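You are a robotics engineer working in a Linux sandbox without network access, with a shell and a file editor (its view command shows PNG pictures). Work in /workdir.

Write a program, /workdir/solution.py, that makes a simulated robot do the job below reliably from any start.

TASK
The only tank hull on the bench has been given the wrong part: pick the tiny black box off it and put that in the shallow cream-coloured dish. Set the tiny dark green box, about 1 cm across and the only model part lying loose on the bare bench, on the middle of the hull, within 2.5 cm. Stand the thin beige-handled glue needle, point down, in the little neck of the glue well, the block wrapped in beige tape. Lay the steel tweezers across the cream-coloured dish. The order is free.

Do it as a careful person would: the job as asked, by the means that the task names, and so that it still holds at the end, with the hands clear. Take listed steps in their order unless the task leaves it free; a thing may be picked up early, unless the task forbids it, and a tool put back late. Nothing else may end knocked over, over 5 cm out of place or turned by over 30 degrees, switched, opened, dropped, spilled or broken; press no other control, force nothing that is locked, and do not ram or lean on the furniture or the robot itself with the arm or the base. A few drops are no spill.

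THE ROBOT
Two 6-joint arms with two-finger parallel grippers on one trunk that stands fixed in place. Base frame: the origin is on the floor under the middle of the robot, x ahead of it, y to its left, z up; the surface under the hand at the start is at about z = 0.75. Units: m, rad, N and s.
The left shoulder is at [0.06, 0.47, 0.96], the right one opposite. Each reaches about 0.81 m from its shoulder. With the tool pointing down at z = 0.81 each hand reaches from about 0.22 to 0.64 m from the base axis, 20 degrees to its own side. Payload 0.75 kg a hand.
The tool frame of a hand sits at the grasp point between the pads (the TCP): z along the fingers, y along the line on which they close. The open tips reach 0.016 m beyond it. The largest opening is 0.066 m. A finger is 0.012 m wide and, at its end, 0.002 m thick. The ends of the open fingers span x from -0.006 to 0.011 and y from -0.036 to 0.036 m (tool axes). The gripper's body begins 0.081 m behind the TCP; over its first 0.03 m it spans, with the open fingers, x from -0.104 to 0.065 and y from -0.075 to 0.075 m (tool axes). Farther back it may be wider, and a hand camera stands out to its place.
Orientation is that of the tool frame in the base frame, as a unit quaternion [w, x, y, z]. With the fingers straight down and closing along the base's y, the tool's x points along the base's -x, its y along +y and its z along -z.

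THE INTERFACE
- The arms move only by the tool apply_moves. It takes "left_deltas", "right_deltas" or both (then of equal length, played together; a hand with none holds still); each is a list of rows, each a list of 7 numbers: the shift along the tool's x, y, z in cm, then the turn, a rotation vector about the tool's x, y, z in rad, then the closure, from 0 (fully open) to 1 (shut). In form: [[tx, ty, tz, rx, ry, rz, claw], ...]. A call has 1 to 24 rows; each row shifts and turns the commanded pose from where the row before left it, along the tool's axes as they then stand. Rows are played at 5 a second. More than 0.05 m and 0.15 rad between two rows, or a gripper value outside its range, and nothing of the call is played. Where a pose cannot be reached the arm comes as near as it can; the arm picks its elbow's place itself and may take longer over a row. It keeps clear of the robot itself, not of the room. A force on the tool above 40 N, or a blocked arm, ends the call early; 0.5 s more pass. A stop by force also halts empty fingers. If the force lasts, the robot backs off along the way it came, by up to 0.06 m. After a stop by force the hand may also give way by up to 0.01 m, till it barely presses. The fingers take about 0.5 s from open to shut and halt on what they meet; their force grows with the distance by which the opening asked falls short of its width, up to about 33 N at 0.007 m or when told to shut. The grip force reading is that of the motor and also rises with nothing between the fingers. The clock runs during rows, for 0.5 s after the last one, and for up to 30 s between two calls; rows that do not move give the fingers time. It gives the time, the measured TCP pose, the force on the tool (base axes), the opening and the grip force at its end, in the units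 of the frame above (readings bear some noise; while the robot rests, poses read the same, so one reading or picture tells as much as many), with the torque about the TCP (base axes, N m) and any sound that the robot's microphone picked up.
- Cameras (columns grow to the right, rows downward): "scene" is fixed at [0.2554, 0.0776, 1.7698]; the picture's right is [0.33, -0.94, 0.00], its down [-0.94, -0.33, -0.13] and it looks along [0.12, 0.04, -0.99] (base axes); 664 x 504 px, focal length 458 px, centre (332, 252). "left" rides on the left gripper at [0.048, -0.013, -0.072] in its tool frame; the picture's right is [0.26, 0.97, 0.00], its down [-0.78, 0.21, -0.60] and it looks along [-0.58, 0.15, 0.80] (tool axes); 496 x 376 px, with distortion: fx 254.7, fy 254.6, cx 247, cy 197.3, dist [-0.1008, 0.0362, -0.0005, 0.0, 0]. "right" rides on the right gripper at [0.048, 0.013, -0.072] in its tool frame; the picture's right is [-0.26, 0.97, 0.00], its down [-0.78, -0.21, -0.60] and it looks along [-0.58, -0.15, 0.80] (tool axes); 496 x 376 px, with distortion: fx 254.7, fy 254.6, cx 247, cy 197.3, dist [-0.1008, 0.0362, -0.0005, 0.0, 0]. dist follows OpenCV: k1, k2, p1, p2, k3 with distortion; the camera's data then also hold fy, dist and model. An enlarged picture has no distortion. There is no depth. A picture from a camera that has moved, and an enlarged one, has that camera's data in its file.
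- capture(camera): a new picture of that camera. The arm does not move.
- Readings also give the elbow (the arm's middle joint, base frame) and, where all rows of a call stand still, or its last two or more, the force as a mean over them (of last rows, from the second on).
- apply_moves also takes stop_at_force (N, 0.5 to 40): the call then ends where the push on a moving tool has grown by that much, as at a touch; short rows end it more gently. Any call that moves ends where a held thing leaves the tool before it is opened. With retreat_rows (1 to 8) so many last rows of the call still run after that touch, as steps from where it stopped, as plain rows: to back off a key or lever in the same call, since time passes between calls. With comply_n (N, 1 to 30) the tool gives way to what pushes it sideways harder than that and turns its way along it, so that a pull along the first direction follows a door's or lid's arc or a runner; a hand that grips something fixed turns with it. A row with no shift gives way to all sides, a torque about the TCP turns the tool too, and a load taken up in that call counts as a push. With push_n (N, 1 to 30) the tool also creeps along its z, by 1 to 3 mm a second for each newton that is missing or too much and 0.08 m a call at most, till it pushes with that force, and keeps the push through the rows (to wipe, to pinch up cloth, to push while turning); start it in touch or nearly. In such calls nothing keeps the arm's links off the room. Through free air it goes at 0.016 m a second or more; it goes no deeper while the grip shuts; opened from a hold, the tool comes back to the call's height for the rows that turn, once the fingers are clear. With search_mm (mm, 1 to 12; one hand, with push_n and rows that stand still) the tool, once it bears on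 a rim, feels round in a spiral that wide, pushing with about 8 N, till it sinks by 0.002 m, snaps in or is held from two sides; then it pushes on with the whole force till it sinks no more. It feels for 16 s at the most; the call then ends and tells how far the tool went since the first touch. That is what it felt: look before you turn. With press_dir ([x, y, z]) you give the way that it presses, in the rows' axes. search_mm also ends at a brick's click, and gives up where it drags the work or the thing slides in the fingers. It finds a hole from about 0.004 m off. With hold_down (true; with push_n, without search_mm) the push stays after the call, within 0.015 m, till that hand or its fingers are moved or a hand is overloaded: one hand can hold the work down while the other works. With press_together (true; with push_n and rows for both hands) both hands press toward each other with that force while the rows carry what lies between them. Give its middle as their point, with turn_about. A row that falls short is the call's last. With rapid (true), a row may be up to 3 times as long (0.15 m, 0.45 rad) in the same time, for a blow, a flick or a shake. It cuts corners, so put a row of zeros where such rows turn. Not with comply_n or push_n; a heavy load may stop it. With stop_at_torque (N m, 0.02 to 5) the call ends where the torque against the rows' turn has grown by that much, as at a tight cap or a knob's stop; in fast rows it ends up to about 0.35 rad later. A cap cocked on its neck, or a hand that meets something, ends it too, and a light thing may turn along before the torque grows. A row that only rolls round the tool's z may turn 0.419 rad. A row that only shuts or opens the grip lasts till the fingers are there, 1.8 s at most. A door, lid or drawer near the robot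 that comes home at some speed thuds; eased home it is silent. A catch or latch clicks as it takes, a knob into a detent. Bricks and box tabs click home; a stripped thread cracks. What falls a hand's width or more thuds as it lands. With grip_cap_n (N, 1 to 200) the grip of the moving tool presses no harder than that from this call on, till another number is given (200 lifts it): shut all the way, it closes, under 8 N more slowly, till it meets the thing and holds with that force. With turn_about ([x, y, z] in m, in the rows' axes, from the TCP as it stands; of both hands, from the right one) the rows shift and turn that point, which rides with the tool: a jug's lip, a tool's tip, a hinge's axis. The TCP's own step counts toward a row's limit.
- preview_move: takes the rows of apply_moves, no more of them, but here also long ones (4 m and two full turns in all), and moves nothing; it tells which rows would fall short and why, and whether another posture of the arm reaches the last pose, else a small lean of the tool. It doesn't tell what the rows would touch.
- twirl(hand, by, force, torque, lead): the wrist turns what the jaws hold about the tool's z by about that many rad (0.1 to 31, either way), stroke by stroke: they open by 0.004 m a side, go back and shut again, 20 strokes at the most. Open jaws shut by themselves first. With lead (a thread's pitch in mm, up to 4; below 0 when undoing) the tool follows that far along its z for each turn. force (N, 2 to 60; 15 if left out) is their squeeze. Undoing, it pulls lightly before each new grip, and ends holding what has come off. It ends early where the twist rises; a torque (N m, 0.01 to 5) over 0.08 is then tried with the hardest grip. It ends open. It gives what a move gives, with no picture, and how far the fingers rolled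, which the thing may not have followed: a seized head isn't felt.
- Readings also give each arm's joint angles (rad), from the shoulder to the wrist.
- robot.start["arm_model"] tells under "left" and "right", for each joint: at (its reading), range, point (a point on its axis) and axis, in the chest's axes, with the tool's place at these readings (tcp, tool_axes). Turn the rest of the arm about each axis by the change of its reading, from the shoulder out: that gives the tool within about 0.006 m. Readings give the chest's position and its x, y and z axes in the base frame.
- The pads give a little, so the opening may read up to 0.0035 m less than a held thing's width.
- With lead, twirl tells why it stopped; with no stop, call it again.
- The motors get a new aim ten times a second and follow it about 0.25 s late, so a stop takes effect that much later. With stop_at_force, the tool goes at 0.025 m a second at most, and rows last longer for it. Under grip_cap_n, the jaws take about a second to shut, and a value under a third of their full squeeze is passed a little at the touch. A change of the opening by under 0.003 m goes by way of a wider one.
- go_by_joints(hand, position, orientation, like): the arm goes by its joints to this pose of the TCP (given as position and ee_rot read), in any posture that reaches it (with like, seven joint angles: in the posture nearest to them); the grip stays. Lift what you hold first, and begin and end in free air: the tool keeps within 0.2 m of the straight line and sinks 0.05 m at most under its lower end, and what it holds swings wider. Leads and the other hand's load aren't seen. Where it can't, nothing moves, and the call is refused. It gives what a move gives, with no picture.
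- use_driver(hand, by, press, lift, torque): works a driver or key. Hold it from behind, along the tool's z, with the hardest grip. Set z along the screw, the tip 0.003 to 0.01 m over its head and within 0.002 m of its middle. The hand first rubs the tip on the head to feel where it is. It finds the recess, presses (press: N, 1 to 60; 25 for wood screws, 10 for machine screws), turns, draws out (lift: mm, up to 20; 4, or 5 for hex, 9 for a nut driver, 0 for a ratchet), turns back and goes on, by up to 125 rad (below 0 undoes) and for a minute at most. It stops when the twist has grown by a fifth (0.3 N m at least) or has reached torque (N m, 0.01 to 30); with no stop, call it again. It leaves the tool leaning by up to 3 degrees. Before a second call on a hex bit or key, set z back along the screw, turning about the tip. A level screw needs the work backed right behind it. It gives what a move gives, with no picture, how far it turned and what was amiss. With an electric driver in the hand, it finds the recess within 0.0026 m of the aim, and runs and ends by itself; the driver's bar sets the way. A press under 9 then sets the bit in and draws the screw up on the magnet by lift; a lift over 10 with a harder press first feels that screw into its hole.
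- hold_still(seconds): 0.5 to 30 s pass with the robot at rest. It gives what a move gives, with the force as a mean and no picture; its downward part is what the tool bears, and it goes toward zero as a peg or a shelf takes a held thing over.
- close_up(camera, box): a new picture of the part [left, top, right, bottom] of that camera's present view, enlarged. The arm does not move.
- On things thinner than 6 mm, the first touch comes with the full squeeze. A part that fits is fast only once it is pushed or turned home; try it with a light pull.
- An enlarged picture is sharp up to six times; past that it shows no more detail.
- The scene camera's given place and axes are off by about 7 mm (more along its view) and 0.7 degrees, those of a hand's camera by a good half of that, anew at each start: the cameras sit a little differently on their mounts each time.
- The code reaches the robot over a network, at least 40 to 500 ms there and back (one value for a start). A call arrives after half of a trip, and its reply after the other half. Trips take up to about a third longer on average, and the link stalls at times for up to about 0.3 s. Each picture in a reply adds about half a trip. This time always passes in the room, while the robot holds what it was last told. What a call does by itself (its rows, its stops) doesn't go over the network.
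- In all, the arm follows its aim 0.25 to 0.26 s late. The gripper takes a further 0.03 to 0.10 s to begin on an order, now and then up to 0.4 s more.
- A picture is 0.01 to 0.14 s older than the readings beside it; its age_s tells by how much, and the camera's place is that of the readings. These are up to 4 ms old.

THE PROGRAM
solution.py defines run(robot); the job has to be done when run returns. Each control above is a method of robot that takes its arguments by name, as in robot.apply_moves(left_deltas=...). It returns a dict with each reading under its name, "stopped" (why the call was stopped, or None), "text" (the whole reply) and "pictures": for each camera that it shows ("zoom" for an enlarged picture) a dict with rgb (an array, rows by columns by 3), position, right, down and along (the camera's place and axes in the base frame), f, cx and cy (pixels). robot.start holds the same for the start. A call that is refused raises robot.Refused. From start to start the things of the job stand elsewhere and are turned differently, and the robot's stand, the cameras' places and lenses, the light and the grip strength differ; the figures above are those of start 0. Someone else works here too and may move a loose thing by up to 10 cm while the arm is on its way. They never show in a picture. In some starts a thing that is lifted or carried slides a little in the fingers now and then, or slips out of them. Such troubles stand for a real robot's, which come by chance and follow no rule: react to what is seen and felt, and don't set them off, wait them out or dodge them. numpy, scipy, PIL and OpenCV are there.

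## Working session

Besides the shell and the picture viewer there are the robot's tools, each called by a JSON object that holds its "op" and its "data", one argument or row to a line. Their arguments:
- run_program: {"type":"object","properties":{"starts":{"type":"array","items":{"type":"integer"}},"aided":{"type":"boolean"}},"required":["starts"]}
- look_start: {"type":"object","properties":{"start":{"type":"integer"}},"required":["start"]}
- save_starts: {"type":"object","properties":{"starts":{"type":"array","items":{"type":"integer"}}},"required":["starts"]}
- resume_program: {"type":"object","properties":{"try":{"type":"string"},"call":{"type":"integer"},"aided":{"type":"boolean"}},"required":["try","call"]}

Start 0 reads:
t: 0.0
left_position: [0.3642, 0.3091, 0.9961]
left_ee_rot: [-0.004, 0.001, 1.0, 0.002]
left_force: [0.7, -0.1, 0.0]
left_wrist_torque: [-0.02, -0.06, -0.03]
left_finger_gap: 0.0659
left_grasp_force: 0.0
left_joint angles: [0.487, -0.021, 0.0, 1.812, -0.002, 1.361, 0.485]
left_elbow: [0.1074, 0.4443, 1.2636]
right_position: [0.3535, 0.0121, 0.9709]
right_ee_rot: [-0.004, -0.001, 1.0, -0.007]
right_force: [-2.8, -4.2, -0.9]
right_wrist_torque: [0.24, -0.14, 0.01]
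right_finger_gap: 0.0659
right_grasp_force: 0.1
right_joint angles: [1.025, 0.988, 0.0, 0.26, 0.0, 1.909, 1.021]
right_elbow: [0.2055, -0.2299, 1.0769]
chest position: [-0.0002, 0.0, 0.96]
chest axes: [[1.0, -0.0002, 0.0], [0.0002, 1.0, 0.0], [0.0, 0.0, 1.0]]
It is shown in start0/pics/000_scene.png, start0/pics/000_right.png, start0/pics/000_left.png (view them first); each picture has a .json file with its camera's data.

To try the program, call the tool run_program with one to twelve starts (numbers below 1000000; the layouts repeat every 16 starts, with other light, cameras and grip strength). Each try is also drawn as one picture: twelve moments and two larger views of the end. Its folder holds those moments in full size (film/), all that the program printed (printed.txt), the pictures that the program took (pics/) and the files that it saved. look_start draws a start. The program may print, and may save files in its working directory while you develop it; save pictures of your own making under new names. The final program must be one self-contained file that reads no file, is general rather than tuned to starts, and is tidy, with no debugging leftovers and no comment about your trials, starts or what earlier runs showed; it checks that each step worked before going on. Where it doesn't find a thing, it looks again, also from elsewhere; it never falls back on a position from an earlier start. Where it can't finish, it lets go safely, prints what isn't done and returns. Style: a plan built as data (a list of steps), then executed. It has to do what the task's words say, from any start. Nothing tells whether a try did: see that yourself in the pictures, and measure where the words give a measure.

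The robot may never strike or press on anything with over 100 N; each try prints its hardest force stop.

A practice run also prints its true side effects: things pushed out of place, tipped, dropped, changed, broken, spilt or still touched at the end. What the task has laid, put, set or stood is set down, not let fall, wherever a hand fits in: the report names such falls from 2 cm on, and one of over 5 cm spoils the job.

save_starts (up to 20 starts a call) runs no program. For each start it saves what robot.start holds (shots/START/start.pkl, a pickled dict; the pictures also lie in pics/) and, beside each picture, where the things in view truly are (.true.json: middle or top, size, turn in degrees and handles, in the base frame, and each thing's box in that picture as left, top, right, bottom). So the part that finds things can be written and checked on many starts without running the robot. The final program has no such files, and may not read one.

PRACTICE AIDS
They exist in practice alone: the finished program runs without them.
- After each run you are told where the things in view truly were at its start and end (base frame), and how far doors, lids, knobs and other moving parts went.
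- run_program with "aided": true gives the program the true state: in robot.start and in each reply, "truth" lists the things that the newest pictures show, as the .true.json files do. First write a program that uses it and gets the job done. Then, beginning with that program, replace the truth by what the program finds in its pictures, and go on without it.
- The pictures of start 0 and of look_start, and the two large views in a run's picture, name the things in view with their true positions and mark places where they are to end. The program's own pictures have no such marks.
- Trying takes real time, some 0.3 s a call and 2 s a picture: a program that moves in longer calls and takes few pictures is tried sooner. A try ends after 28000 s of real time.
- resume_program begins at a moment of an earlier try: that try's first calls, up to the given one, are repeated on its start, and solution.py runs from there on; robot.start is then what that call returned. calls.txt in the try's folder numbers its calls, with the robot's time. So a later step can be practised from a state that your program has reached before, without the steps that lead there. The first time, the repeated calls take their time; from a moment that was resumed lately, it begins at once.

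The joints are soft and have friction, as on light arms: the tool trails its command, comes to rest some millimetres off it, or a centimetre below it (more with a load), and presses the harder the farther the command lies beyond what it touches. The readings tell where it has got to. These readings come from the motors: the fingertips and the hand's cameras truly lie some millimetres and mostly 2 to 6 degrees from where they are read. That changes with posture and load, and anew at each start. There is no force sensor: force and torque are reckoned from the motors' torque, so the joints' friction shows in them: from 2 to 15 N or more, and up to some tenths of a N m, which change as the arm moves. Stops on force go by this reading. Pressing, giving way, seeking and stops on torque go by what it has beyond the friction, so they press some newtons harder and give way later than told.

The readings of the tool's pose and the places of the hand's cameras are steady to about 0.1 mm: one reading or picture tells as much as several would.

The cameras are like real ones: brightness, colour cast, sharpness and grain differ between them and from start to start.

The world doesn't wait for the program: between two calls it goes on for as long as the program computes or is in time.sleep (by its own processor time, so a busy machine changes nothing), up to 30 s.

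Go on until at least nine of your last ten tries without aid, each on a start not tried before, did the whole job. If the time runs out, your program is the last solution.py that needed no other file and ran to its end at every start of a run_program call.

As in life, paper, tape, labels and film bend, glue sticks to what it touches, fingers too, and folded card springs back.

```bash
cd /workdir; ls -laR . | head -50; cat start0/pics/*.json; nproc; free -g; python3 -V; pip list 2>/dev/null
```

```text
.:
total 16
drwxr-xr-x  4 agent agent 4096 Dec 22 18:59 .
drwxr-xr-x 22 root  root  4096 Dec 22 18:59 ..
drwxr-xr-x  2 agent agent 4096 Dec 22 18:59 pics
drwxr-xr-x  3 agent agent 4096 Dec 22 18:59 start0

./pics:
total 8
drwxr-xr-x 2 agent agent 4096 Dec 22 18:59 .
drwxr-xr-x 4 agent agent 4096 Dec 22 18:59 ..

./start0:
total 12
drwxr-xr-x 3 agent agent 4096 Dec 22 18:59 .
drwxr-xr-x 4 agent agent 4096 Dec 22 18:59 ..
drwxr-xr-x 2 agent agent 4096 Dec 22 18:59 pics

./start0/pics:
total 892
drwxr-xr-x 2 agent agent   4096 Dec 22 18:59 .
drwxr-xr-x 3 agent agent   4096 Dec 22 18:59 ..
-rw-r--r-- 1 agent agent    272 Jan  1  1970 000_left.json
-rw-r--r-- 1 agent agent 224450 Jan  1  1970 000_left.png
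-rw-r--r-- 1 agent agent    275 Jan  1  1970 000_right.json
-rw-r--r-- 1 agent agent 261398 Jan  1  1970 000_right.png
-rw-r--r-- 1 agent agent    197 Jan  1  1970 000_scene.json
-rw-r--r-- 1 agent agent 402445 Jan  1  1970 000_scene.png
{"position": [0.3168, 0.2956, 1.0678], "right": [-0.2547, 0.967, 0.006], "down": [0.7799, 0.2018, 0.5925], "along": [0.5717, 0.1555, -0.8056], "f": 254.7, "cx": 247.0, "cy": 197.3, "fy": 254.6, "dist": [-0.1008, 0.0362, -0.0005, 0.0, 0], "model": "radial", "age_s": 0.053}{"position": [0.3068, 0.0264, 1.0439], "right": [0.2549, 0.9668, -0.0163], "down": [0.7807, -0.1958, 0.5934], "along": [0.5705, -0.164, -0.8047], "f": 254.7, "cx": 247.0, "cy": 197.3, "fy": 254.6, "dist": [-0.1008, 0.0362, -0.0005, 0.0, 0], "model": "radial", "age_s": 0.051}{"position": [0.2554, 0.0776, 1.7698], "right": [0.3309, -0.9437, 0.0], "down": [-0.9356, -0.3281, -0.1303], "along": [0.123, 0.0431, -0.9915], "f": 458.3, "cx": 332.0, "cy": 252.0, "age_s": 0.026}2
               total        used        free      shared  buff/cache   available
Mem:               3           0           3           0           0           3
Swap:              0           0           0
Python 3.13.15
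```

View /workdir/start0/pics/000_scene.png

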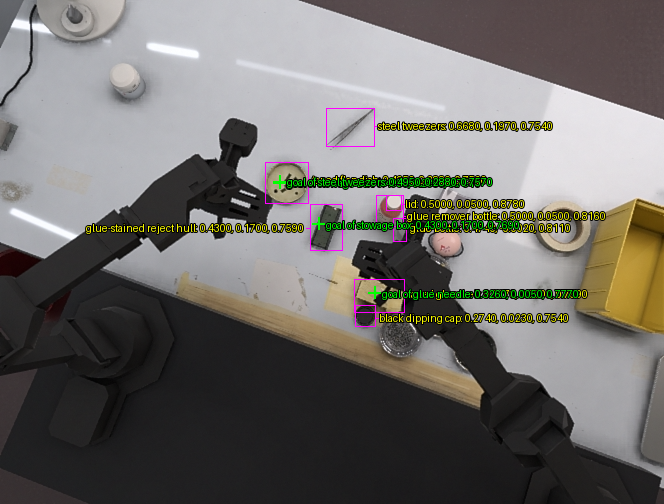

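View /workdir/start0/pics/000_right.png

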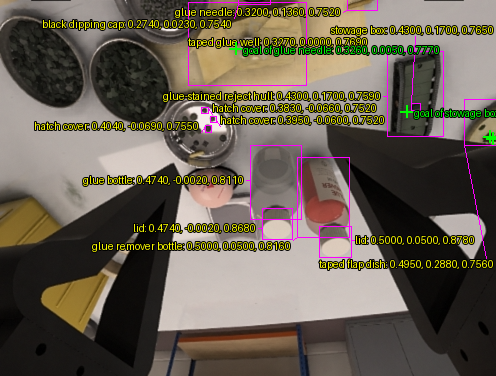

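View /workdir/start0/pics/000_left.png

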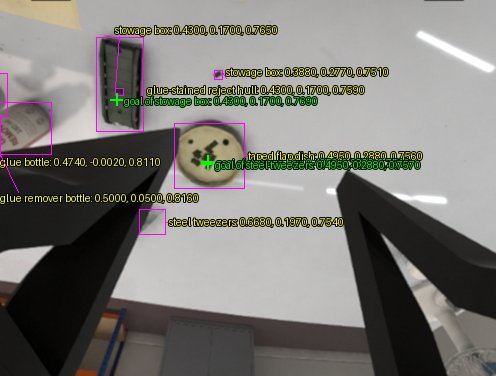

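{"op": "save_starts", "data": {
  "starts": [0,1,2,3,4,5,6,7,8,9,10,11,12,13,14,15]
}}

```text
shots/0: start.pkl, pics/000_scene.true.json, pics/000_right.true.json, pics/000_left.true.json
shots/1: start.pkl, pics/000_scene.true.json, pics/000_right.true.json, pics/000_left.true.json
shots/2: start.pkl, pics/000_scene.true.json, pics/000_right.true.json, pics/000_left.true.json
shots/3: start.pkl, pics/000_scene.true.json, pics/000_right.true.json, pics/000_left.true.json
shots/4: start.pkl, pics/000_scene.true.json, pics/000_right.true.json, pics/000_left.true.json
shots/5: start.pkl, pics/000_scene.true.json, pics/000_right.true.json, pics/000_left.true.json
shots/6: start.pkl, pics/000_scene.true.json, pics/000_right.true.json, pics/000_left.true.json
shots/7: start.pkl, pics/000_scene.true.json, pics/000_right.true.json, pics/000_left.true.json
shots/8: start.pkl, pics/000_scene.true.json, pics/000_right.true.json, pics/000_left.true.json
shots/9: start.pkl, pics/000_scene.true.json, pics/000_right.true.json, pics/000_left.true.json
shots/10: start.pkl, pics/000_scene.true.json, pics/000_right.true.json, pics/000_left.true.json
shots/11: start.pkl, pics/000_scene.true.json, pics/000_right.true.json, pics/000_left.true.json
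shots/12: start.pkl, pics/000_scene.true.json, pics/000_right.true.json, pics/000_left.true.json
shots/13: start.pkl, pics/000_scene.true.json, pics/000_right.true.json, pics/000_left.true.json
shots/14: start.pkl, pics/000_scene.true.json, pics/000_right.true.json, pics/000_left.true.json
shots/15: start.pkl, pics/000_scene.true.json, pics/000_right.true.json, pics/000_left.true.json
```

```bash
cd /workdir; ls shots/0 shots/0/pics; cat shots/0/pics/*.true.json; python3 -c "
import pickle
d=pickle.load(open('shots/0/start.pkl','rb'))
for k,v in d.items():
    if k=='pictures':
        for c,p in v.items(): print(c,{a:(b if a!='rgb' else b.shape) for a,b in p.items()})
    else: print(k,repr(v))
"; python3 -c "import cv2,scipy,numpy,PIL;print(cv2.__version__,scipy.__version__,numpy.__version__,PIL.__version__)"; python3 -c "import matplotlib; print(matplotlib.__version__)"; python3 -c "import torch"; python3 -c "import sklearn"; which gcc g++
```

```text
shots/0:
pics
start.pkl

shots/0/pics:
000_left.json
000_left.png
000_left.true.json
000_right.json
000_right.png
000_right.true.json
000_scene.json
000_scene.png
000_scene.true.json
{"time_s": 0.0, "things": [{"name": "glue needle", "centre": [0.32, 0.136, 0.752], "size": [0.004, 0.004, 0.068], "yaw": 0.0, "tilt": 90, "foot_top_z": [0.75, 0.754]}, {"name": "taped glue well", "centre": [0.327, 0.0, 0.769], "size": [0.111, 0.058, 0.039], "yaw": -90.0, "tilt": 0, "foot_top_z": [0.75, 0.789]}, {"name": "stowage box", "centre": [0.43, 0.17, 0.765], "size": [0.008, 0.005, 0.003], "yaw": -90.0, "tilt": 0, "foot_top_z": [0.763, 0.766], "box": [115, 88, 123, 95]}, {"name": "dish flaps", "top": [0.495, 0.288, 0.751], "size": [0.064, 0.064], "yaw": 132.0}, {"name": "stowage box", "centre": [0.388, 0.277, 0.751], "size": [0.008,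 0.005, 0.003], "yaw": -45.0, "tilt": 0, "foot_top_z": [0.75, 0.753], "box": [214, 70, 222, 79]}, {"name": "glue-stained reject hull", "centre": [0.43, 0.17, 0.759], "size": [0.1, 0.041, 0.018], "yaw": 0.0, "tilt": 0, "foot_top_z": [0.75, 0.768], "box": [96, 37, 143, 131]}, {"name": "steel tweezers", "centre": [0.668, 0.197, 0.754], "size": [0.14, 0.008, 0.009], "yaw": 152.0, "tilt": 0, "foot_top_z": [0.75, 0.759], "box": [139, 209, 165, 234]}, {"name": "taped flap dish", "centre": [0.495, 0.288, 0.756], "size": [0.095, 0.094, 0.013], "yaw": 132.0, "tilt": 0, "foot_top_z": [0.75, 0.763], "box": [174, 123, 244, 188]}, {"name": "lid", "centre": [0.474, -0.002, 0.868], "size": [0.028, 0.028, 0.016], "yaw": 70.0, "tilt": 0, "foot_top_z": [0.86, 0.876]}, {"name": "lid", "centre": [0.5, 0.05, 0.878], "size": [0.028, 0.028, 0.016], "yaw": -134.0, "tilt": 0, "foot_top_z": [0.87, 0.886]}, {"name": "glue bottle", "centre": [0.474, -0.002, 0.811], "size": [0.055, 0.055, 0.123], "yaw": 70.0, "tilt": 0, "foot_top_z": [0.75, 0.873], "box": [-13, 73, 7, 116]}, {"name": "glue remover bottle", "centre": [0.5, 0.05, 0.816], "size": [0.047, 0.047, 0.133], "yaw": -134.0, "tilt": 0, "foot_top_z": [0.75, 0.883], "box": [-14, 102, 51, 154]}, {"name": "hatch cover", "centre": [0.383, -0.066, 0.752], "size": [0.007, 0.007, 0.002], "yaw": -90.0, "tilt": 0, "foot_top_z": [0.751, 0.753]}, {"name": "hatch cover", "centre": [0.395, -0.06, 0.752], "size": [0.007, 0.007, 0.002], "yaw": -50.0, "tilt": 0, "foot_top_z": [0.751, 0.753]}, {"name": "black dipping cap", "centre": [0.274, 0.023, 0.754], "size": [0.045, 0.045, 0.008], "yaw": -90.0, "tilt": 0, "foot_top_z": [0.75, 0.758]}, {"name": "hatch cover", "centre": [0.404, -0.069, 0.755], "size": [0.007, 0.007, 0.002], "yaw": -20.0, "tilt": 0, "foot_top_z":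 [0.754, 0.756]}]}{"time_s": 0.0, "things": [{"name": "glue needle", "centre": [0.32, 0.136, 0.752], "size": [0.004, 0.004, 0.068], "yaw": 0.0, "tilt": 90, "foot_top_z": [0.75, 0.754], "box": [347, -2, 377, 10]}, {"name": "taped glue well", "centre": [0.327, 0.0, 0.769], "size": [0.111, 0.058, 0.039], "yaw": -90.0, "tilt": 0, "foot_top_z": [0.75, 0.789], "box": [188, 2, 306, 85]}, {"name": "stowage box", "centre": [0.43, 0.17, 0.765], "size": [0.008, 0.005, 0.003], "yaw": -90.0, "tilt": 0, "foot_top_z": [0.763, 0.766], "box": [411, 103, 420, 110]}, {"name": "dish flaps", "top": [0.495, 0.288, 0.751], "size": [0.064, 0.064], "yaw": 132.0}, {"name": "stowage box", "centre": [0.388, 0.277, 0.751], "size": [0.008, 0.005, 0.003], "yaw": -45.0, "tilt": 0, "foot_top_z": [0.75, 0.753]}, {"name": "glue-stained reject hull", "centre": [0.43, 0.17, 0.759], "size": [0.1, 0.041, 0.018], "yaw": 0.0, "tilt": 0, "foot_top_z": [0.75, 0.768], "box": [387, 51, 443, 136]}, {"name": "steel tweezers", "centre": [0.668, 0.197, 0.754], "size": [0.14, 0.008, 0.009], "yaw": 152.0, "tilt": 0, "foot_top_z": [0.75, 0.759]}, {"name": "taped flap dish", "centre": [0.495, 0.288, 0.756], "size": [0.095, 0.094, 0.013], "yaw": 132.0, "tilt": 0, "foot_top_z": [0.75, 0.763], "box": [464, 99, 508, 145]}, {"name": "lid", "centre": [0.474, -0.002, 0.868], "size": [0.028, 0.028, 0.016], "yaw": 70.0, "tilt": 0, "foot_top_z": [0.86, 0.876], "box": [262, 208, 292, 239]}, {"name": "lid", "centre": [0.5, 0.05, 0.878], "size": [0.028, 0.028, 0.016], "yaw": -134.0, "tilt": 0, "foot_top_z": [0.87, 0.886], "box": [319, 226, 351, 257]}, {"name": "glue bottle", "centre": [0.474, -0.002, 0.811], "size": [0.055, 0.055, 0.123], "yaw": 70.0, "tilt": 0, "foot_top_z": [0.75, 0.873], "box": [250, 145, 301, 219]}, {"name": "glue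 remover bottle", "centre": [0.5, 0.05, 0.816], "size": [0.047, 0.047, 0.133], "yaw": -134.0, "tilt": 0, "foot_top_z": [0.75, 0.883], "box": [297, 157, 349, 237]}, {"name": "hatch cover", "centre": [0.383, -0.066, 0.752], "size": [0.007, 0.007, 0.002], "yaw": -90.0, "tilt": 0, "foot_top_z": [0.751, 0.753], "box": [201, 107, 208, 113]}, {"name": "hatch cover", "centre": [0.395, -0.06, 0.752], "size": [0.007, 0.007, 0.002], "yaw": -50.0, "tilt": 0, "foot_top_z": [0.751, 0.753], "box": [210, 116, 216, 122]}, {"name": "black dipping cap", "centre": [0.274, 0.023, 0.754], "size": [0.045, 0.045, 0.008], "yaw": -90.0, "tilt": 0, "foot_top_z": [0.75, 0.758], "box": [238, -4, 270, 4]}, {"name": "hatch cover", "centre": [0.404, -0.069, 0.755], "size": [0.007, 0.007, 0.002], "yaw": -20.0, "tilt": 0, "foot_top_z": [0.754, 0.756], "box": [205, 125, 211, 132]}]}{"time_s": 0.0, "things": [{"name": "glue needle", "centre": [0.32, 0.136, 0.752], "size": [0.004, 0.004, 0.068], "yaw": 0.0, "tilt": 90, "foot_top_z": [0.75, 0.754]}, {"name": "taped glue well", "centre": [0.327, 0.0, 0.769], "size": [0.111, 0.058, 0.039], "yaw": -90.0, "tilt": 0, "foot_top_z": [0.75, 0.789], "box": [354, 279, 404, 312]}, {"name": "stowage box", "centre": [0.43, 0.17, 0.765], "size": [0.008, 0.005, 0.003], "yaw": -90.0, "tilt": 0, "foot_top_z": [0.763, 0.766]}, {"name": "dish flaps", "top": [0.495, 0.288, 0.751], "size": [0.064, 0.064], "yaw": 132.0}, {"name": "stowage box", "centre": [0.388, 0.277, 0.751], "size": [0.008, 0.005, 0.003], "yaw": -45.0, "tilt": 0, "foot_top_z": [0.75, 0.753]}, {"name": "glue-stained reject hull", "centre": [0.43, 0.17, 0.759], "size": [0.1, 0.041, 0.018], "yaw": 0.0, "tilt": 0, "foot_top_z": [0.75, 0.768], "box": [310, 204, 342, 250]}, {"name": "steel tweezers", "centre": [0.668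, 0.197, 0.754], "size": [0.14, 0.008, 0.009], "yaw": 152.0, "tilt": 0, "foot_top_z": [0.75, 0.759], "box": [326, 108, 374, 146]}, {"name": "taped flap dish", "centre": [0.495, 0.288, 0.756], "size": [0.095, 0.094, 0.013], "yaw": 132.0, "tilt": 0, "foot_top_z": [0.75, 0.763], "box": [265, 162, 308, 203]}, {"name": "lid", "centre": [0.474, -0.002, 0.868], "size": [0.028, 0.028, 0.016], "yaw": 70.0, "tilt": 0, "foot_top_z": [0.86, 0.876]}, {"name": "lid", "centre": [0.5, 0.05, 0.878], "size": [0.028, 0.028, 0.016], "yaw": -134.0, "tilt": 0, "foot_top_z": [0.87, 0.886], "box": [386, 195, 401, 210]}, {"name": "glue bottle", "centre": [0.474, -0.002, 0.811], "size": [0.055, 0.055, 0.123], "yaw": 70.0, "tilt": 0, "foot_top_z": [0.75, 0.873], "box": [393, 218, 406, 241]}, {"name": "glue remover bottle", "centre": [0.5, 0.05, 0.816], "size": [0.047, 0.047, 0.133], "yaw": -134.0, "tilt": 0, "foot_top_z": [0.75, 0.883], "box": [376, 195, 403, 226]}, {"name": "hatch cover", "centre": [0.383, -0.066, 0.752], "size": [0.007, 0.007, 0.002], "yaw": -90.0, "tilt": 0, "foot_top_z": [0.751, 0.753]}, {"name": "hatch cover", "centre": [0.395, -0.06, 0.752], "size": [0.007, 0.007, 0.002], "yaw": -50.0, "tilt": 0, "foot_top_z": [0.751, 0.753]}, {"name": "black dipping cap", "centre": [0.274, 0.023, 0.754], "size": [0.045, 0.045, 0.008], "yaw": -90.0, "tilt": 0, "foot_top_z": [0.75, 0.758], "box": [355, 305, 375, 326]}, {"name": "hatch cover", "centre": [0.404, -0.069, 0.755], "size": [0.007, 0.007, 0.002], "yaw": -20.0, "tilt": 0, "foot_top_z": [0.754, 0.756]}]}stopped None
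text 't: 0.0\nleft_position: [0.3642, 0.3091, 0.9961]\nleft_ee_rot: [-0.004, 0.001, 1.0, 0.002]\nleft_force: [0.7, -0.1, 0.0]\nleft_wrist_torque: [-0.02, -0.06, -0.03]\nleft_finger_gap: 0.0659\nleft_grasp_force: 0.0\nleft_joint angles: [0.487, -0.021, 0.0, 1.812, -0.002, 1.361, 0.485]\nleft_elbow: [0.1074, 0.4443, 1.2636]\nright_position: [0.3535, 0.0121, 0.9709]\nright_ee_rot: [-0.004, -0.001, 1.0, -0.007]\nright_force: [-2.8, -4.2, -0.9]\nright_wrist_torque: [0.24, -0.14, 0.01]\nright_finger_gap: 0.0659\nright_grasp_force: 0.1\nright_joint angles: [1.025, 0.988, 0.0, 0.26, 0.0, 1.909, 1.021]\nright_elbow: [0.2055, -0.2299, 1.0769]\nchest position: [-0.0002, 0.0, 0.96]\nchest axes: [[1.0, -0.0002, 0.0], [0.0002, 1.0, 0.0], [0.0, 0.0, 1.0]]'
t 0.0
left_position [0.3642, 0.3091, 0.9961]
left_ee_rot [-0.004, 0.001, 1.0, 0.002]
left_force [0.7, -0.1, 0.0]
left_wrist_torque [-0.02, -0.06, -0.03]
left_finger_gap 0.0659
left_grasp_force 0.0
left_joint angles [0.487, -0.021, 0.0, 1.812, -0.002, 1.361, 0.485]
left_elbow [0.1074, 0.4443, 1.2636]
right_position [0.3535, 0.0121, 0.9709]
right_ee_rot [-0.004, -0.001, 1.0, -0.007]
right_force [-2.8, -4.2, -0.9]
right_wrist_torque [0.24, -0.14, 0.01]
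right_finger_gap 0.0659
right_grasp_force 0.1
right_joint angles [1.025, 0.988, 0.0, 0.26, 0.0, 1.909, 1.021]
right_elbow [0.2055, -0.2299, 1.0769]
chest position [-0.0002, 0.0, 0.96]
chest axes [[1.0, -0.0002, 0.0], [0.0002, 1.0, 0.0], [0.0, 0.0, 1.0]]
scene {'position': array([0.2554, 0.0776, 1.7698]), 'right': array([ 0.3309, -0.9437,  0.    ]), 'down': array([-0.9356, -0.3281, -0.1303]), 'along': array([ 0.123 ,  0.0431, -0.9915]), 'f': 458.3, 'cx': 332.0, 'cy': 252.0, 'age_s': 0.026, 'rgb': (504, 664, 3)}
right {'position': array([0.3068, 0.0264, 1.0439]), 'right': array([ 0.2549,  0.9668, -0.0163]), 'down': array([ 0.7807, -0.1958,  0.5934]), 'along': array([ 0.5705, -0.164 , -0.8047]), 'f': 254.7, 'cx': 247.0, 'cy': 197.3, 'fy': 254.6, 'dist': array([-0.1008,  0.0362, -0.0005,  0.    ,  0.    ]), 'model': 'radial', 'age_s': 0.051, 'rgb': (376, 496, 3)}
left {'position': array([0.3168, 0.2956, 1.0678]), 'right': array([-0.2547,  0.967 ,  0.006 ]), 'down': array([0.7799, 0.2018, 0.5925]), 'along': array([ 0.5717,  0.1555, -0.8056]), 'f': 254.7, 'cx': 247.0, 'cy': 197.3, 'fy': 254.6, 'dist': array([-0.1008,  0.0362, -0.0005,  0.    ,  0.    ]), 'model': 'radial', 'age_s': 0.053, 'rgb': (376, 496, 3)}
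arm_model {'left': {'at': [0.4873, -0.02112, 0.0, 1.81148, -0.00087, 1.36101, 0.48573], 'range': [[-3.05433, 3.05433], [-1.81514, 1.22173], [0.0, 0.0], [0.03491, 3.10669], [-3.05433, 3.05433], [-1.8326, 2.19911], [-3.05433, 3.05433]], 'point': [[0.06, 0.47, -0.048], [0.06, 0.47, 0.0], [0.06, 0.47, 0.0], [0.107, 0.4451, 0.3012], [0.2795, 0.3537, 0.2576], [0.3657, 0.308, 0.2358], [0.3649, 0.3085, 0.1311]], 'axis': [[0.0, 0.0, -1.0], [0.4682, 0.8836, 0.0], [0.0, 0.0, 0.0], [0.4682, 0.8836, 0.0], [-0.8624, 0.457, 0.2178], [0.4684, 0.8835, 0.0009], [0.0083, -0.0054, 1.0]], 'slides': [False, False, False, False, False, False, False], 'tcp': [0.3641, 0.3091, 0.0361], 'tool_axes': [[-1.0, 0.0009, 0.0075], [0.0009, 1.0, 0.0054], [-0.0075, 0.0054, -1.0]]}, 'right': {'at': [1.02381, 0.98768, 0.0, 0.26058, 0.00087, 1.91009, 1.02172], 'range': [[-3.05433, 3.05433], [-1.81514, 1.22173], [0.0, 0.0], [0.03491, 3.10669], [-3.05433, 3.05433], [-1.8326, 2.19911], [-3.05433, 3.05433]], 'point': [[0.06, -0.47, -0.0481], [0.06, -0.47, 0.0], [0.06, -0.47, 0.0], [0.2073, -0.2281, 0.1155], [0.3059, -0.0661, 0.1789], [0.3553, 0.0149, 0.2106], [0.3543, 0.0135, 0.1058]], 'axis': [[0.0, 0.0, 1.0], [-0.8541, 0.5201, 0.0], [0.0, 0.0, 0.0], [-0.8541, 0.5201, 0.0], [0.4933, 0.8101, 0.3169], [-0.8543, 0.5198, 0.0008], [-0.0094, -0.0139, -0.9999]], 'slides': [False, False, False, False, False, False, False], 'tcp': [0.3535, 0.0122, 0.0109], 'tool_axes': [[-1.0, -0.0015, 0.0086], [-0.0017, 0.9999, -0.0138], [-0.0086, -0.0139, -0.9999]]}}
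4.12.0 1.16.1 2.3.5 12.3.0Traceback (most recent call last):
  File "<string>", line 1, in <module>
    import matplotlib; print(matplotlib.__version__)
    ^^^^^^^^^^^^^^^^^
ModuleNotFoundError: No module named 'matplotlib'
Traceback (most recent call last):
  File "<string>", line 1, in <module>
    import torch
ModuleNotFoundError: No module named 'torch'
Traceback (most recent call last):
  File "<string>", line 1, in <module>
    import sklearn
ModuleNotFoundError: No module named 'sklearn'
which: no gcc in (/usr/local/sbin:/usr/local/bin:/usr/sbin:/usr/bin:/sbin:/bin)
which: no g++ in (/usr/local/sbin:/usr/local/bin:/usr/sbin:/usr/bin:/sbin:/bin)
```

```bash
cd /workdir; mkdir -p dev v; cat > dev/tab.py <<'E'
import json,pickle,numpy as np,cv2
for s in range(16):
    t=json.load(open(f'shots/{s}/pics/000_scene.true.json'))['things']
    d=pickle.load(open(f'shots/{s}/start.pkl','rb'))
    print('---',s,d['left_position'],d['right_position'],d['chest position'],d['chest axes'][0],d['pictures']['scene']['position'],d['pictures']['scene']['f'])
    for x in t:
        if x['name'] in('hatch cover','lid','dish flaps'):continue
        print('   ',x['name'],x.get('centre'),x['size'],x['yaw'],x.get('tilt'), 'box' in x)
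ims=[pickle.load(open(f'shots/{s}/start.pkl','rb'))['pictures']['scene']['rgb'] for s in range(16)]
for k in range(4):
    m=np.vstack([np.hstack(ims[4*k:4*k+2]),np.hstack(ims[4*k+2:4*k+4])])
    cv2.imwrite(f'v/scene{k}.png',m[...,::-1])
E
python3 dev/tab.py
```

```text
--- 0 [0.3642, 0.3091, 0.9961] [0.3535, 0.0121, 0.9709] [-0.0002, 0.0, 0.96] [1.0, -0.0002, 0.0] [0.2554 0.0776 1.7698] 458.3
    glue needle [0.32, 0.136, 0.752] [0.004, 0.004, 0.068] 0.0 90 False
    taped glue well [0.327, 0.0, 0.769] [0.111, 0.058, 0.039] -90.0 0 True
    stowage box [0.43, 0.17, 0.765] [0.008, 0.005, 0.003] -90.0 0 False
    stowage box [0.388, 0.277, 0.751] [0.008, 0.005, 0.003] -45.0 0 False
    glue-stained reject hull [0.43, 0.17, 0.759] [0.1, 0.041, 0.018] 0.0 0 True
    steel tweezers [0.668, 0.197, 0.754] [0.14, 0.008, 0.009] 152.0 0 True
    taped flap dish [0.495, 0.288, 0.756] [0.095, 0.094, 0.013] 132.0 0 True
    glue bottle [0.474, -0.002, 0.811] [0.055, 0.055, 0.123] 70.0 0 True
    glue remover bottle [0.5, 0.05, 0.816] [0.047, 0.047, 0.133] -134.0 0 True
    black dipping cap [0.274, 0.023, 0.754] [0.045, 0.045, 0.008] -90.0 0 True
--- 1 [0.3052, 0.2867, 1.1035] [0.3529, -0.0196, 0.9716] [-0.0001, 0.0, 0.9599] [1.0, -0.0002, 0.0] [0.2056 0.072  1.756 ] 508.5
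    glue needle [0.32, 0.136, 0.752] [0.004, 0.004, 0.068] 0.0 90 True
    taped glue well [0.327, 0.0, 0.769] [0.111, 0.058, 0.039] -90.0 0 True
    stowage box [0.43, 0.17, 0.765] [0.008, 0.005, 0.003] -90.0 0 False
    stowage box [0.302, 0.309, 0.751] [0.008, 0.005, 0.003] -29.0 0 False
    glue-stained reject hull [0.43, 0.17, 0.759] [0.1, 0.041, 0.018] 0.0 0 True
    steel tweezers [0.626, 0.149, 0.754] [0.14, 0.008, 0.009] 23.0 0 True
    taped flap dish [0.485, 0.325, 0.756] [0.095, 0.094, 0.013] 75.0 0 True
    glue bottle [0.474, -0.002, 0.811] [0.055, 0.055, 0.123] 70.0 0 True
    spare wheel [0.387, -0.081, 0.753] [0.009, 0.009, 0.002] -90.0 0 False
--- 2 [0.3651, 0.3256, 1.0915] [0.3527, -0.0252, 0.9729] [0.0002, 0.0001, 0.9599] [1.0, -0.0002, 0.0] [0.6097 0.0865 1.668 ] 566.4
    glue needle [0.32, 0.136, 0.752] [0.004, 0.004, 0.068] 0.0 90 True
    taped glue well [0.366, 0.051, 0.769] [0.111, 0.058, 0.039] 82.0 0 True
    stowage box [0.43, 0.17, 0.765] [0.008, 0.005, 0.003] -90.0 0 False
    glue-stained reject hull [0.43, 0.17, 0.759] [0.1, 0.041, 0.018] 0.0 0 True
    steel tweezers [0.58, 0.132, 0.754] [0.14, 0.008, 0.009] 153.0 0 True
    taped flap dish [0.397, 0.263, 0.756] [0.095, 0.094, 0.013] -86.0 0 True
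    glue bottle [0.474, -0.002, 0.811] [0.055, 0.055, 0.123] 70.0 0 True
    wheel dish [0.407, -0.079, 0.757] [0.092, 0.091, 0.015] -90.0 0 True
--- 3 [0.3592, 0.3777, 1.09] [0.3536, 0.0112, 0.9683] [0.0001, -0.0001, 0.96] [1.0, -0.0002, 0.0] [0.1927 0.117  1.7652] 573.5
    glue needle [0.32, 0.136, 0.752] [0.004, 0.004, 0.068] 0.0 90 True
    taped glue well [0.327, 0.0, 0.769] [0.111, 0.058, 0.039] -90.0 0 True
    stowage box [0.43, 0.17, 0.765] [0.008, 0.005, 0.003] -90.0 0 False
    glue-stained reject hull [0.43, 0.17, 0.759] [0.1, 0.041, 0.018] 0.0 0 True
    steel tweezers [0.636, 0.139, 0.754] [0.14, 0.008, 0.009] 144.0 0 True
    taped flap dish [0.412, 0.349, 0.756] [0.095, 0.094, 0.013] -116.0 0 True
    glue bottle [0.474, -0.002, 0.811] [0.055, 0.055, 0.123] 70.0 0 True
    glue remover bottle [0.5, 0.05, 0.816] [0.047, 0.047, 0.133] -134.0 0 True
    black dipping cap [0.274, 0.023, 0.754] [0.045, 0.045, 0.008] -90.0 0 True
--- 4 [0.3849, 0.4096, 1.0517] [0.2893, 0.0159, 1.0101] [0.0001, 0.0, 0.96] [1.0, -0.0002, 0.0] [0.3463 0.2341 1.7805] 552.7
    glue needle [0.32, 0.136, 0.752] [0.004, 0.004, 0.068] 0.0 90 True
    taped glue well [0.327, 0.0, 0.769] [0.111, 0.058, 0.039] -90.0 0 True
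    stowage box [0.43, 0.17, 0.765] [0.008, 0.005, 0.003] -90.0 0 False
    stowage box [0.316, 0.278, 0.751] [0.008, 0.005, 0.003] -37.0 0 False
    glue-stained reject hull [0.43, 0.17, 0.759] [0.1, 0.041, 0.018] 0.0 0 True
    steel tweezers [0.656, 0.238, 0.754] [0.14, 0.008, 0.009] -97.0 0 True
    taped flap dish [0.553, 0.357, 0.756] [0.095, 0.094, 0.013] -124.0 0 True
    black dipping cap [0.274, 0.023, 0.754] [0.045, 0.045, 0.008] -90.0 0 True
    hook dish [0.261, -0.063, 0.757] [0.092, 0.091, 0.015] -90.0 0 True
    glue bottle [0.474, -0.002, 0.811] [0.055, 0.055, 0.123] 70.0 0 True
    glue remover bottle [0.5, 0.05, 0.816] [0.047, 0.047, 0.133] -134.0 0 True
    wheel dish [0.407, -0.079, 0.757] [0.092, 0.091, 0.015] -90.0 0 True
    spare wheel [0.423, -0.055, 0.753] [0.009, 0.009, 0.002] -90.0 0 False
--- 5 [0.3916, 0.3763, 1.1035] [0.2891, 0.0156, 0.9717] [0.0001, 0.0001, 0.9601] [1.0, -0.0002, 0.0] [0.3716 0.26   1.7425] 597.1
    glue needle [0.32, 0.136, 0.752] [0.004, 0.004, 0.068] 0.0 90 True
    taped glue well [0.327, 0.0, 0.769] [0.111, 0.058, 0.039] -90.0 0 True
    stowage box [0.43, 0.17, 0.765] [0.008, 0.005, 0.003] -90.0 0 False
    stowage box [0.288, 0.228, 0.751] [0.008, 0.005, 0.003] 104.0 0 False
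    glue-stained reject hull [0.43, 0.17, 0.759] [0.1, 0.041, 0.018] 0.0 0 True
    steel tweezers [0.443, 0.113, 0.754] [0.14, 0.008, 0.009] 175.0 0 True
    taped flap dish [0.557, 0.276, 0.756] [0.095, 0.094, 0.013] 151.0 0 True
    black dipping cap [0.274, 0.023, 0.754] [0.045, 0.045, 0.008] -90.0 0 True
    hook dish [0.261, -0.063, 0.757] [0.092, 0.091, 0.015] -90.0 0 True
    glue bottle [0.474, -0.002, 0.811] [0.055, 0.055, 0.123] 70.0 0 True
--- 6 [0.3506, 0.3868, 1.0021] [0.2894, 0.0124, 1.0076] [0.0002, 0.0002, 0.96] [1.0, -0.0002, 0.0] [0.0675 0.1672 1.692 ] 689.0
    glue needle [0.32, 0.136, 0.752] [0.004, 0.004, 0.068] 0.0 90 True
    taped glue well [0.327, 0.0, 0.769] [0.111, 0.058, 0.039] -90.0 0 True
    stowage box [0.43, 0.17, 0.765] [0.008, 0.005, 0.003] -90.0 0 False
    stowage box [0.331, 0.209, 0.751] [0.008, 0.005, 0.003] 127.0 0 False
    glue-stained reject hull [0.43, 0.17, 0.759] [0.1, 0.041, 0.018] 0.0 0 True
    steel tweezers [0.478, 0.12, 0.754] [0.14, 0.008, 0.009] -177.0 0 True
    taped flap dish [0.5, 0.289, 0.756] [0.095, 0.094, 0.013] -61.0 0 True
    black dipping cap [0.274, 0.023, 0.754] [0.045, 0.045, 0.008] -90.0 0 True
    hook dish [0.261, -0.063, 0.757] [0.092, 0.091, 0.015] -90.0 0 True
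    glue bottle [0.474, -0.002, 0.811] [0.055, 0.055, 0.123] 70.0 0 True
    wheel dish [0.407, -0.079, 0.757] [0.092, 0.091, 0.015] -90.0 0 True
    glue remover bottle [0.5, 0.05, 0.816] [0.047, 0.047, 0.133] -134.0 0 True
    plate dish [0.33, -0.134, 0.757] [0.092, 0.091, 0.015] -90.0 0 True
--- 7 [0.3206, 0.2689, 1.0972] [0.3519, -0.036, 0.9714] [-0.0001, -0.0, 0.96] [1.0, 0.0, 0.0] [0.1108 0.1047 1.7206] 558.6
    glue needle [0.32, 0.136, 0.752] [0.004, 0.004, 0.068] 0.0 90 True
    taped glue well [0.327, 0.0, 0.769] [0.111, 0.058, 0.039] -90.0 0 True
    stowage box [0.43, 0.17, 0.765] [0.008, 0.005, 0.003] -90.0 0 False
    glue-stained reject hull [0.43, 0.17, 0.759] [0.1, 0.041, 0.018] 0.0 0 True
    steel tweezers [0.647, 0.142, 0.754] [0.14, 0.008, 0.009] 149.0 0 True
    taped flap dish [0.623, 0.279, 0.756] [0.095, 0.094, 0.013] -75.0 0 True
    glue bottle [0.474, -0.002, 0.811] [0.055, 0.055, 0.123] 70.0 0 True
    spare wheel [0.387, -0.081, 0.753] [0.009, 0.009, 0.002] -90.0 0 False
    wheel dish [0.407, -0.079, 0.757] [0.092, 0.091, 0.015] -90.0 0 True
--- 8 [0.3572, 0.357, 1.063] [0.3507, -0.0463, 0.9721] [0.0, -0.0001, 0.9599] [1.0, -0.0002, 0.0] [0.6525 0.2609 1.7202] 480.8
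    glue needle [0.32, 0.136, 0.752] [0.004, 0.004, 0.068] 0.0 90 False
    taped glue well [0.327, 0.0, 0.769] [0.111, 0.058, 0.039] -90.0 0 True
    stowage box [0.43, 0.17, 0.765] [0.008, 0.005, 0.003] -90.0 0 False
    glue-stained reject hull [0.43, 0.17, 0.759] [0.1, 0.041, 0.018] 0.0 0 True
    steel tweezers [0.646, 0.118, 0.754] [0.14, 0.008, 0.009] -125.0 0 True
    taped flap dish [0.634, 0.259, 0.756] [0.095, 0.094, 0.013] 117.0 0 True
    glue bottle [0.474, -0.002, 0.811] [0.055, 0.055, 0.123] 70.0 0 True
    wheel dish [0.407, -0.079, 0.757] [0.092, 0.091, 0.015] -90.0 0 True
--- 9 [0.3847, 0.4596, 1.0032] [0.3538, -0.0064, 0.9725] [-0.0, -0.0, 0.9599] [1.0, -0.0002, 0.0] [0.5182 0.1444 1.7715] 544.6
    glue needle [0.32, 0.136, 0.752] [0.004, 0.004, 0.068] 0.0 90 True
    taped glue well [0.356, 0.043, 0.769] [0.111, 0.058, 0.039] 4.0 0 True
    stowage box [0.43, 0.17, 0.765] [0.008, 0.005, 0.003] -90.0 0 False
    glue-stained reject hull [0.43, 0.17, 0.759] [0.1, 0.041, 0.018] 0.0 0 True
    steel tweezers [0.641, 0.094, 0.754] [0.14, 0.008, 0.009] 14.0 0 True
    taped flap dish [0.475, 0.369, 0.756] [0.095, 0.094, 0.013] -158.0 0 True
    glue bottle [0.474, -0.002, 0.811] [0.055, 0.055, 0.123] 70.0 0 True
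    glue remover bottle [0.5, 0.05, 0.816] [0.047, 0.047, 0.133] -134.0 0 True
    spare wheel [0.423, -0.055, 0.753] [0.009, 0.009, 0.002] -90.0 0 False
--- 10 [0.295, 0.3817, 1.0866] [0.3535, -0.0085, 0.9719] [-0.0, -0.0, 0.9601] [1.0, -0.0002, 0.0] [0.1641 0.2053 1.7502] 653.9
    glue needle [0.32, 0.136, 0.752] [0.004, 0.004, 0.068] 0.0 90 True
    taped glue well [0.327, 0.0, 0.769] [0.111, 0.058, 0.039] -90.0 0 True
    stowage box [0.43, 0.17, 0.765] [0.008, 0.005, 0.003] -90.0 0 False
    stowage box [0.296, 0.323, 0.751] [0.008, 0.005, 0.003] 108.0 0 False
    glue-stained reject hull [0.43, 0.17, 0.759] [0.1, 0.041, 0.018] 0.0 0 True
    steel tweezers [0.646, 0.214, 0.754] [0.14, 0.008, 0.009] -144.0 0 True
    taped flap dish [0.443, 0.328, 0.756] [0.095, 0.094, 0.013] -104.0 0 True
    glue bottle [0.474, -0.002, 0.811] [0.055, 0.055, 0.123] 70.0 0 True
    glue remover bottle [0.5, 0.05, 0.816] [0.047, 0.047, 0.133] -134.0 0 True
    black dipping cap [0.274, 0.023, 0.754] [0.045, 0.045, 0.008] -90.0 0 True
--- 11 [0.4543, 0.3741, 1.0454] [0.289, 0.0137, 0.9717] [-0.0002, 0.0, 0.9599] [1.0, 0.0, 0.0] [0.6637 0.2248 1.7027] 505.4
    glue needle [0.32, 0.136, 0.752] [0.004, 0.004, 0.068] 0.0 90 True
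    taped glue well [0.327, 0.0, 0.769] [0.111, 0.058, 0.039] -90.0 0 True
    stowage box [0.43, 0.17, 0.765] [0.008, 0.005, 0.003] -90.0 0 False
    stowage box [0.36, 0.241, 0.751] [0.008, 0.005, 0.003] -142.0 0 False
    glue-stained reject hull [0.43, 0.17, 0.759] [0.1, 0.041, 0.018] 0.0 0 True
    steel tweezers [0.574, 0.136, 0.754] [0.14, 0.008, 0.009] 84.0 0 True
    taped flap dish [0.58, 0.332, 0.756] [0.095, 0.094, 0.013] 19.0 0 True
    black dipping cap [0.274, 0.023, 0.754] [0.045, 0.045, 0.008] -90.0 0 True
    hook dish [0.261, -0.062, 0.757] [0.092, 0.091, 0.015] -90.0 0 True
    glue bottle [0.474, -0.002, 0.811] [0.055, 0.055, 0.123] 70.0 0 True
    wheel dish [0.407, -0.079, 0.757] [0.092, 0.091, 0.015] -90.0 0 True
    spare wheel [0.423, -0.055, 0.753] [0.009, 0.009, 0.002] -90.0 0 False
--- 12 [0.3259, 0.4249, 1.0] [0.3956, -0.4708, 1.0366] [0.0001, -0.0001, 0.9601] [1.0, 0.0, 0.0] [ 0.5232 -0.1371  1.8429] 692.4
    glue needle [0.32, 0.186, 0.752] [0.004, 0.004, 0.068] 0.0 90 True
    taped glue well [0.327, 0.05, 0.769] [0.111, 0.058, 0.039] -90.0 0 True
    stowage box [0.43, 0.22, 0.765] [0.008, 0.005, 0.003] -90.0 0 False
    glue-stained reject hull [0.43, 0.22, 0.759] [0.1, 0.041, 0.018] 0.0 0 True
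    steel tweezers [0.419, 0.171, 0.754] [0.14, 0.008, 0.009] -4.0 0 True
    taped flap dish [0.501, 0.368, 0.756] [0.095, 0.094, 0.013] -19.0 0 True
    mud flap [0.48, 0.376, 0.754] [0.013, 0.008, 0.001] -98.0 0 True
    mud flap [0.49, 0.382, 0.754] [0.013, 0.008, 0.001] 80.0 0 True
    reject bin [0.555, -0.42, 0.813] [0.15, 0.235, 0.125] -90.0 0 False
    mud flap [0.487, 0.359, 0.752] [0.013, 0.008, 0.001] 17.0 0 True
    mud flap [0.496, 0.37, 0.754] [0.013, 0.008, 0.001] 12.0 0 True
    mud flap [0.5, 0.362, 0.752] [0.013, 0.008, 0.001] -166.0 0 True
    mud flap [0.506, 0.374, 0.752] [0.013, 0.008, 0.001] -93.0 0 True
    mud flap [0.517, 0.376, 0.752] [0.013, 0.008, 0.001] 175.0 0 True
    spare wheel [0.532, 0.366, 0.753] [0.009, 0.009, 0.002] -19.0 0 False
--- 13 [0.3686, 0.4121, 1.0047] [0.3527, -0.0314, 1.0202] [0.0, -0.0, 0.9597] [1.0, 0.0, 0.0] [0.137  0.216  1.7569] 634.1
    glue needle [0.32, 0.136, 0.752] [0.004, 0.004, 0.068] 0.0 90 True
    taped glue well [0.327, 0.0, 0.769] [0.111, 0.058, 0.039] -90.0 0 True
    stowage box [0.43, 0.17, 0.765] [0.008, 0.005, 0.003] -90.0 0 False
    stowage box [0.408, 0.292, 0.751] [0.008, 0.005, 0.003] 131.0 0 False
    glue-stained reject hull [0.43, 0.17, 0.759] [0.1, 0.041, 0.018] 0.0 0 True
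    steel tweezers [0.631, 0.09, 0.754] [0.14, 0.008, 0.009] -39.0 0 True
    taped flap dish [0.475, 0.38, 0.756] [0.095, 0.094, 0.013] 21.0 0 True
    glue bottle [0.474, -0.002, 0.811] [0.055, 0.055, 0.123] 70.0 0 True
    mud flap [0.458, 0.384, 0.754] [0.013, 0.008, 0.001] 119.0 0 True
    mud flap [0.454, 0.373, 0.754] [0.013, 0.008, 0.001] -59.0 0 True
    glue remover bottle [0.5, 0.05, 0.816] [0.047, 0.047, 0.133] -134.0 0 True
--- 14 [0.3346, 0.3613, 1.0814] [0.2884, 0.0211, 0.9942] [-0.0001, 0.0, 0.96] [1.0, -0.0002, 0.0] [ 0.5923 -0.0588  1.7522] 652.1
    glue needle [0.32, 0.136, 0.752] [0.004, 0.004, 0.068] 0.0 90 True
    taped glue well [0.327, 0.0, 0.769] [0.111, 0.058, 0.039] -90.0 0 True
    stowage box [0.43, 0.17, 0.765] [0.008, 0.005, 0.003] -90.0 0 False
    glue-stained reject hull [0.43, 0.17, 0.759] [0.1, 0.041, 0.018] 0.0 0 True
    steel tweezers [0.66, 0.236, 0.754] [0.14, 0.008, 0.009] 167.0 0 True
    taped flap dish [0.46, 0.342, 0.756] [0.095, 0.094, 0.013] -82.0 0 True
    black dipping cap [0.274, 0.023, 0.754] [0.045, 0.045, 0.008] -90.0 0 True
    hook dish [0.261, -0.063, 0.757] [0.092, 0.091, 0.015] -90.0 0 True
    glue bottle [0.474, -0.002, 0.811] [0.055, 0.055, 0.123] 70.0 0 True
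    glue remover bottle [0.5, 0.05, 0.816] [0.047, 0.047, 0.133] -134.0 0 True
    wheel dish [0.407, -0.079, 0.757] [0.092, 0.091, 0.015] -90.0 0 True
    spare wheel [0.423, -0.055, 0.753] [0.009, 0.009, 0.002] -90.0 0 False
    plate dish [0.33, -0.134, 0.757] [0.092, 0.091, 0.015] -90.0 0 True
--- 15 [0.3086, 0.3304, 1.0171] [0.2895, 0.0174, 1.0038] [-0.0002, -0.0001, 0.96] [1.0, -0.0002, 0.0] [0.5318 0.1602 1.7302] 526.4
    glue needle [0.32, 0.136, 0.752] [0.004, 0.004, 0.068] 0.0 90 True
    taped glue well [0.327, 0.0, 0.769] [0.111, 0.058, 0.039] -90.0 0 True
    stowage box [0.295, 0.284, 0.751] [0.008, 0.005, 0.003] 109.0 0 False
    glue-stained reject hull [0.43, 0.17, 0.759] [0.1, 0.041, 0.018] 0.0 0 True
    steel tweezers [0.605, 0.15, 0.754] [0.14, 0.008, 0.009] 123.0 0 True
    taped flap dish [0.447, 0.261, 0.756] [0.095, 0.094, 0.013] 13.0 0 True
    black dipping cap [0.274, 0.023, 0.754] [0.045, 0.045, 0.008] -90.0 0 True
    hook dish [0.261, -0.063, 0.757] [0.092, 0.091, 0.015] -90.0 0 True
    glue bottle [0.474, -0.002, 0.811] [0.055, 0.055, 0.123] 70.0 0 True
    glue remover bottle [0.5, 0.05, 0.816] [0.047, 0.047, 0.133] -134.0 0 True
    wheel dish [0.407, -0.079, 0.757] [0.092, 0.091, 0.015] -90.0 0 True
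    spare wheel [0.423, -0.055, 0.753] [0.009, 0.009, 0.002] -90.0 0 False
```

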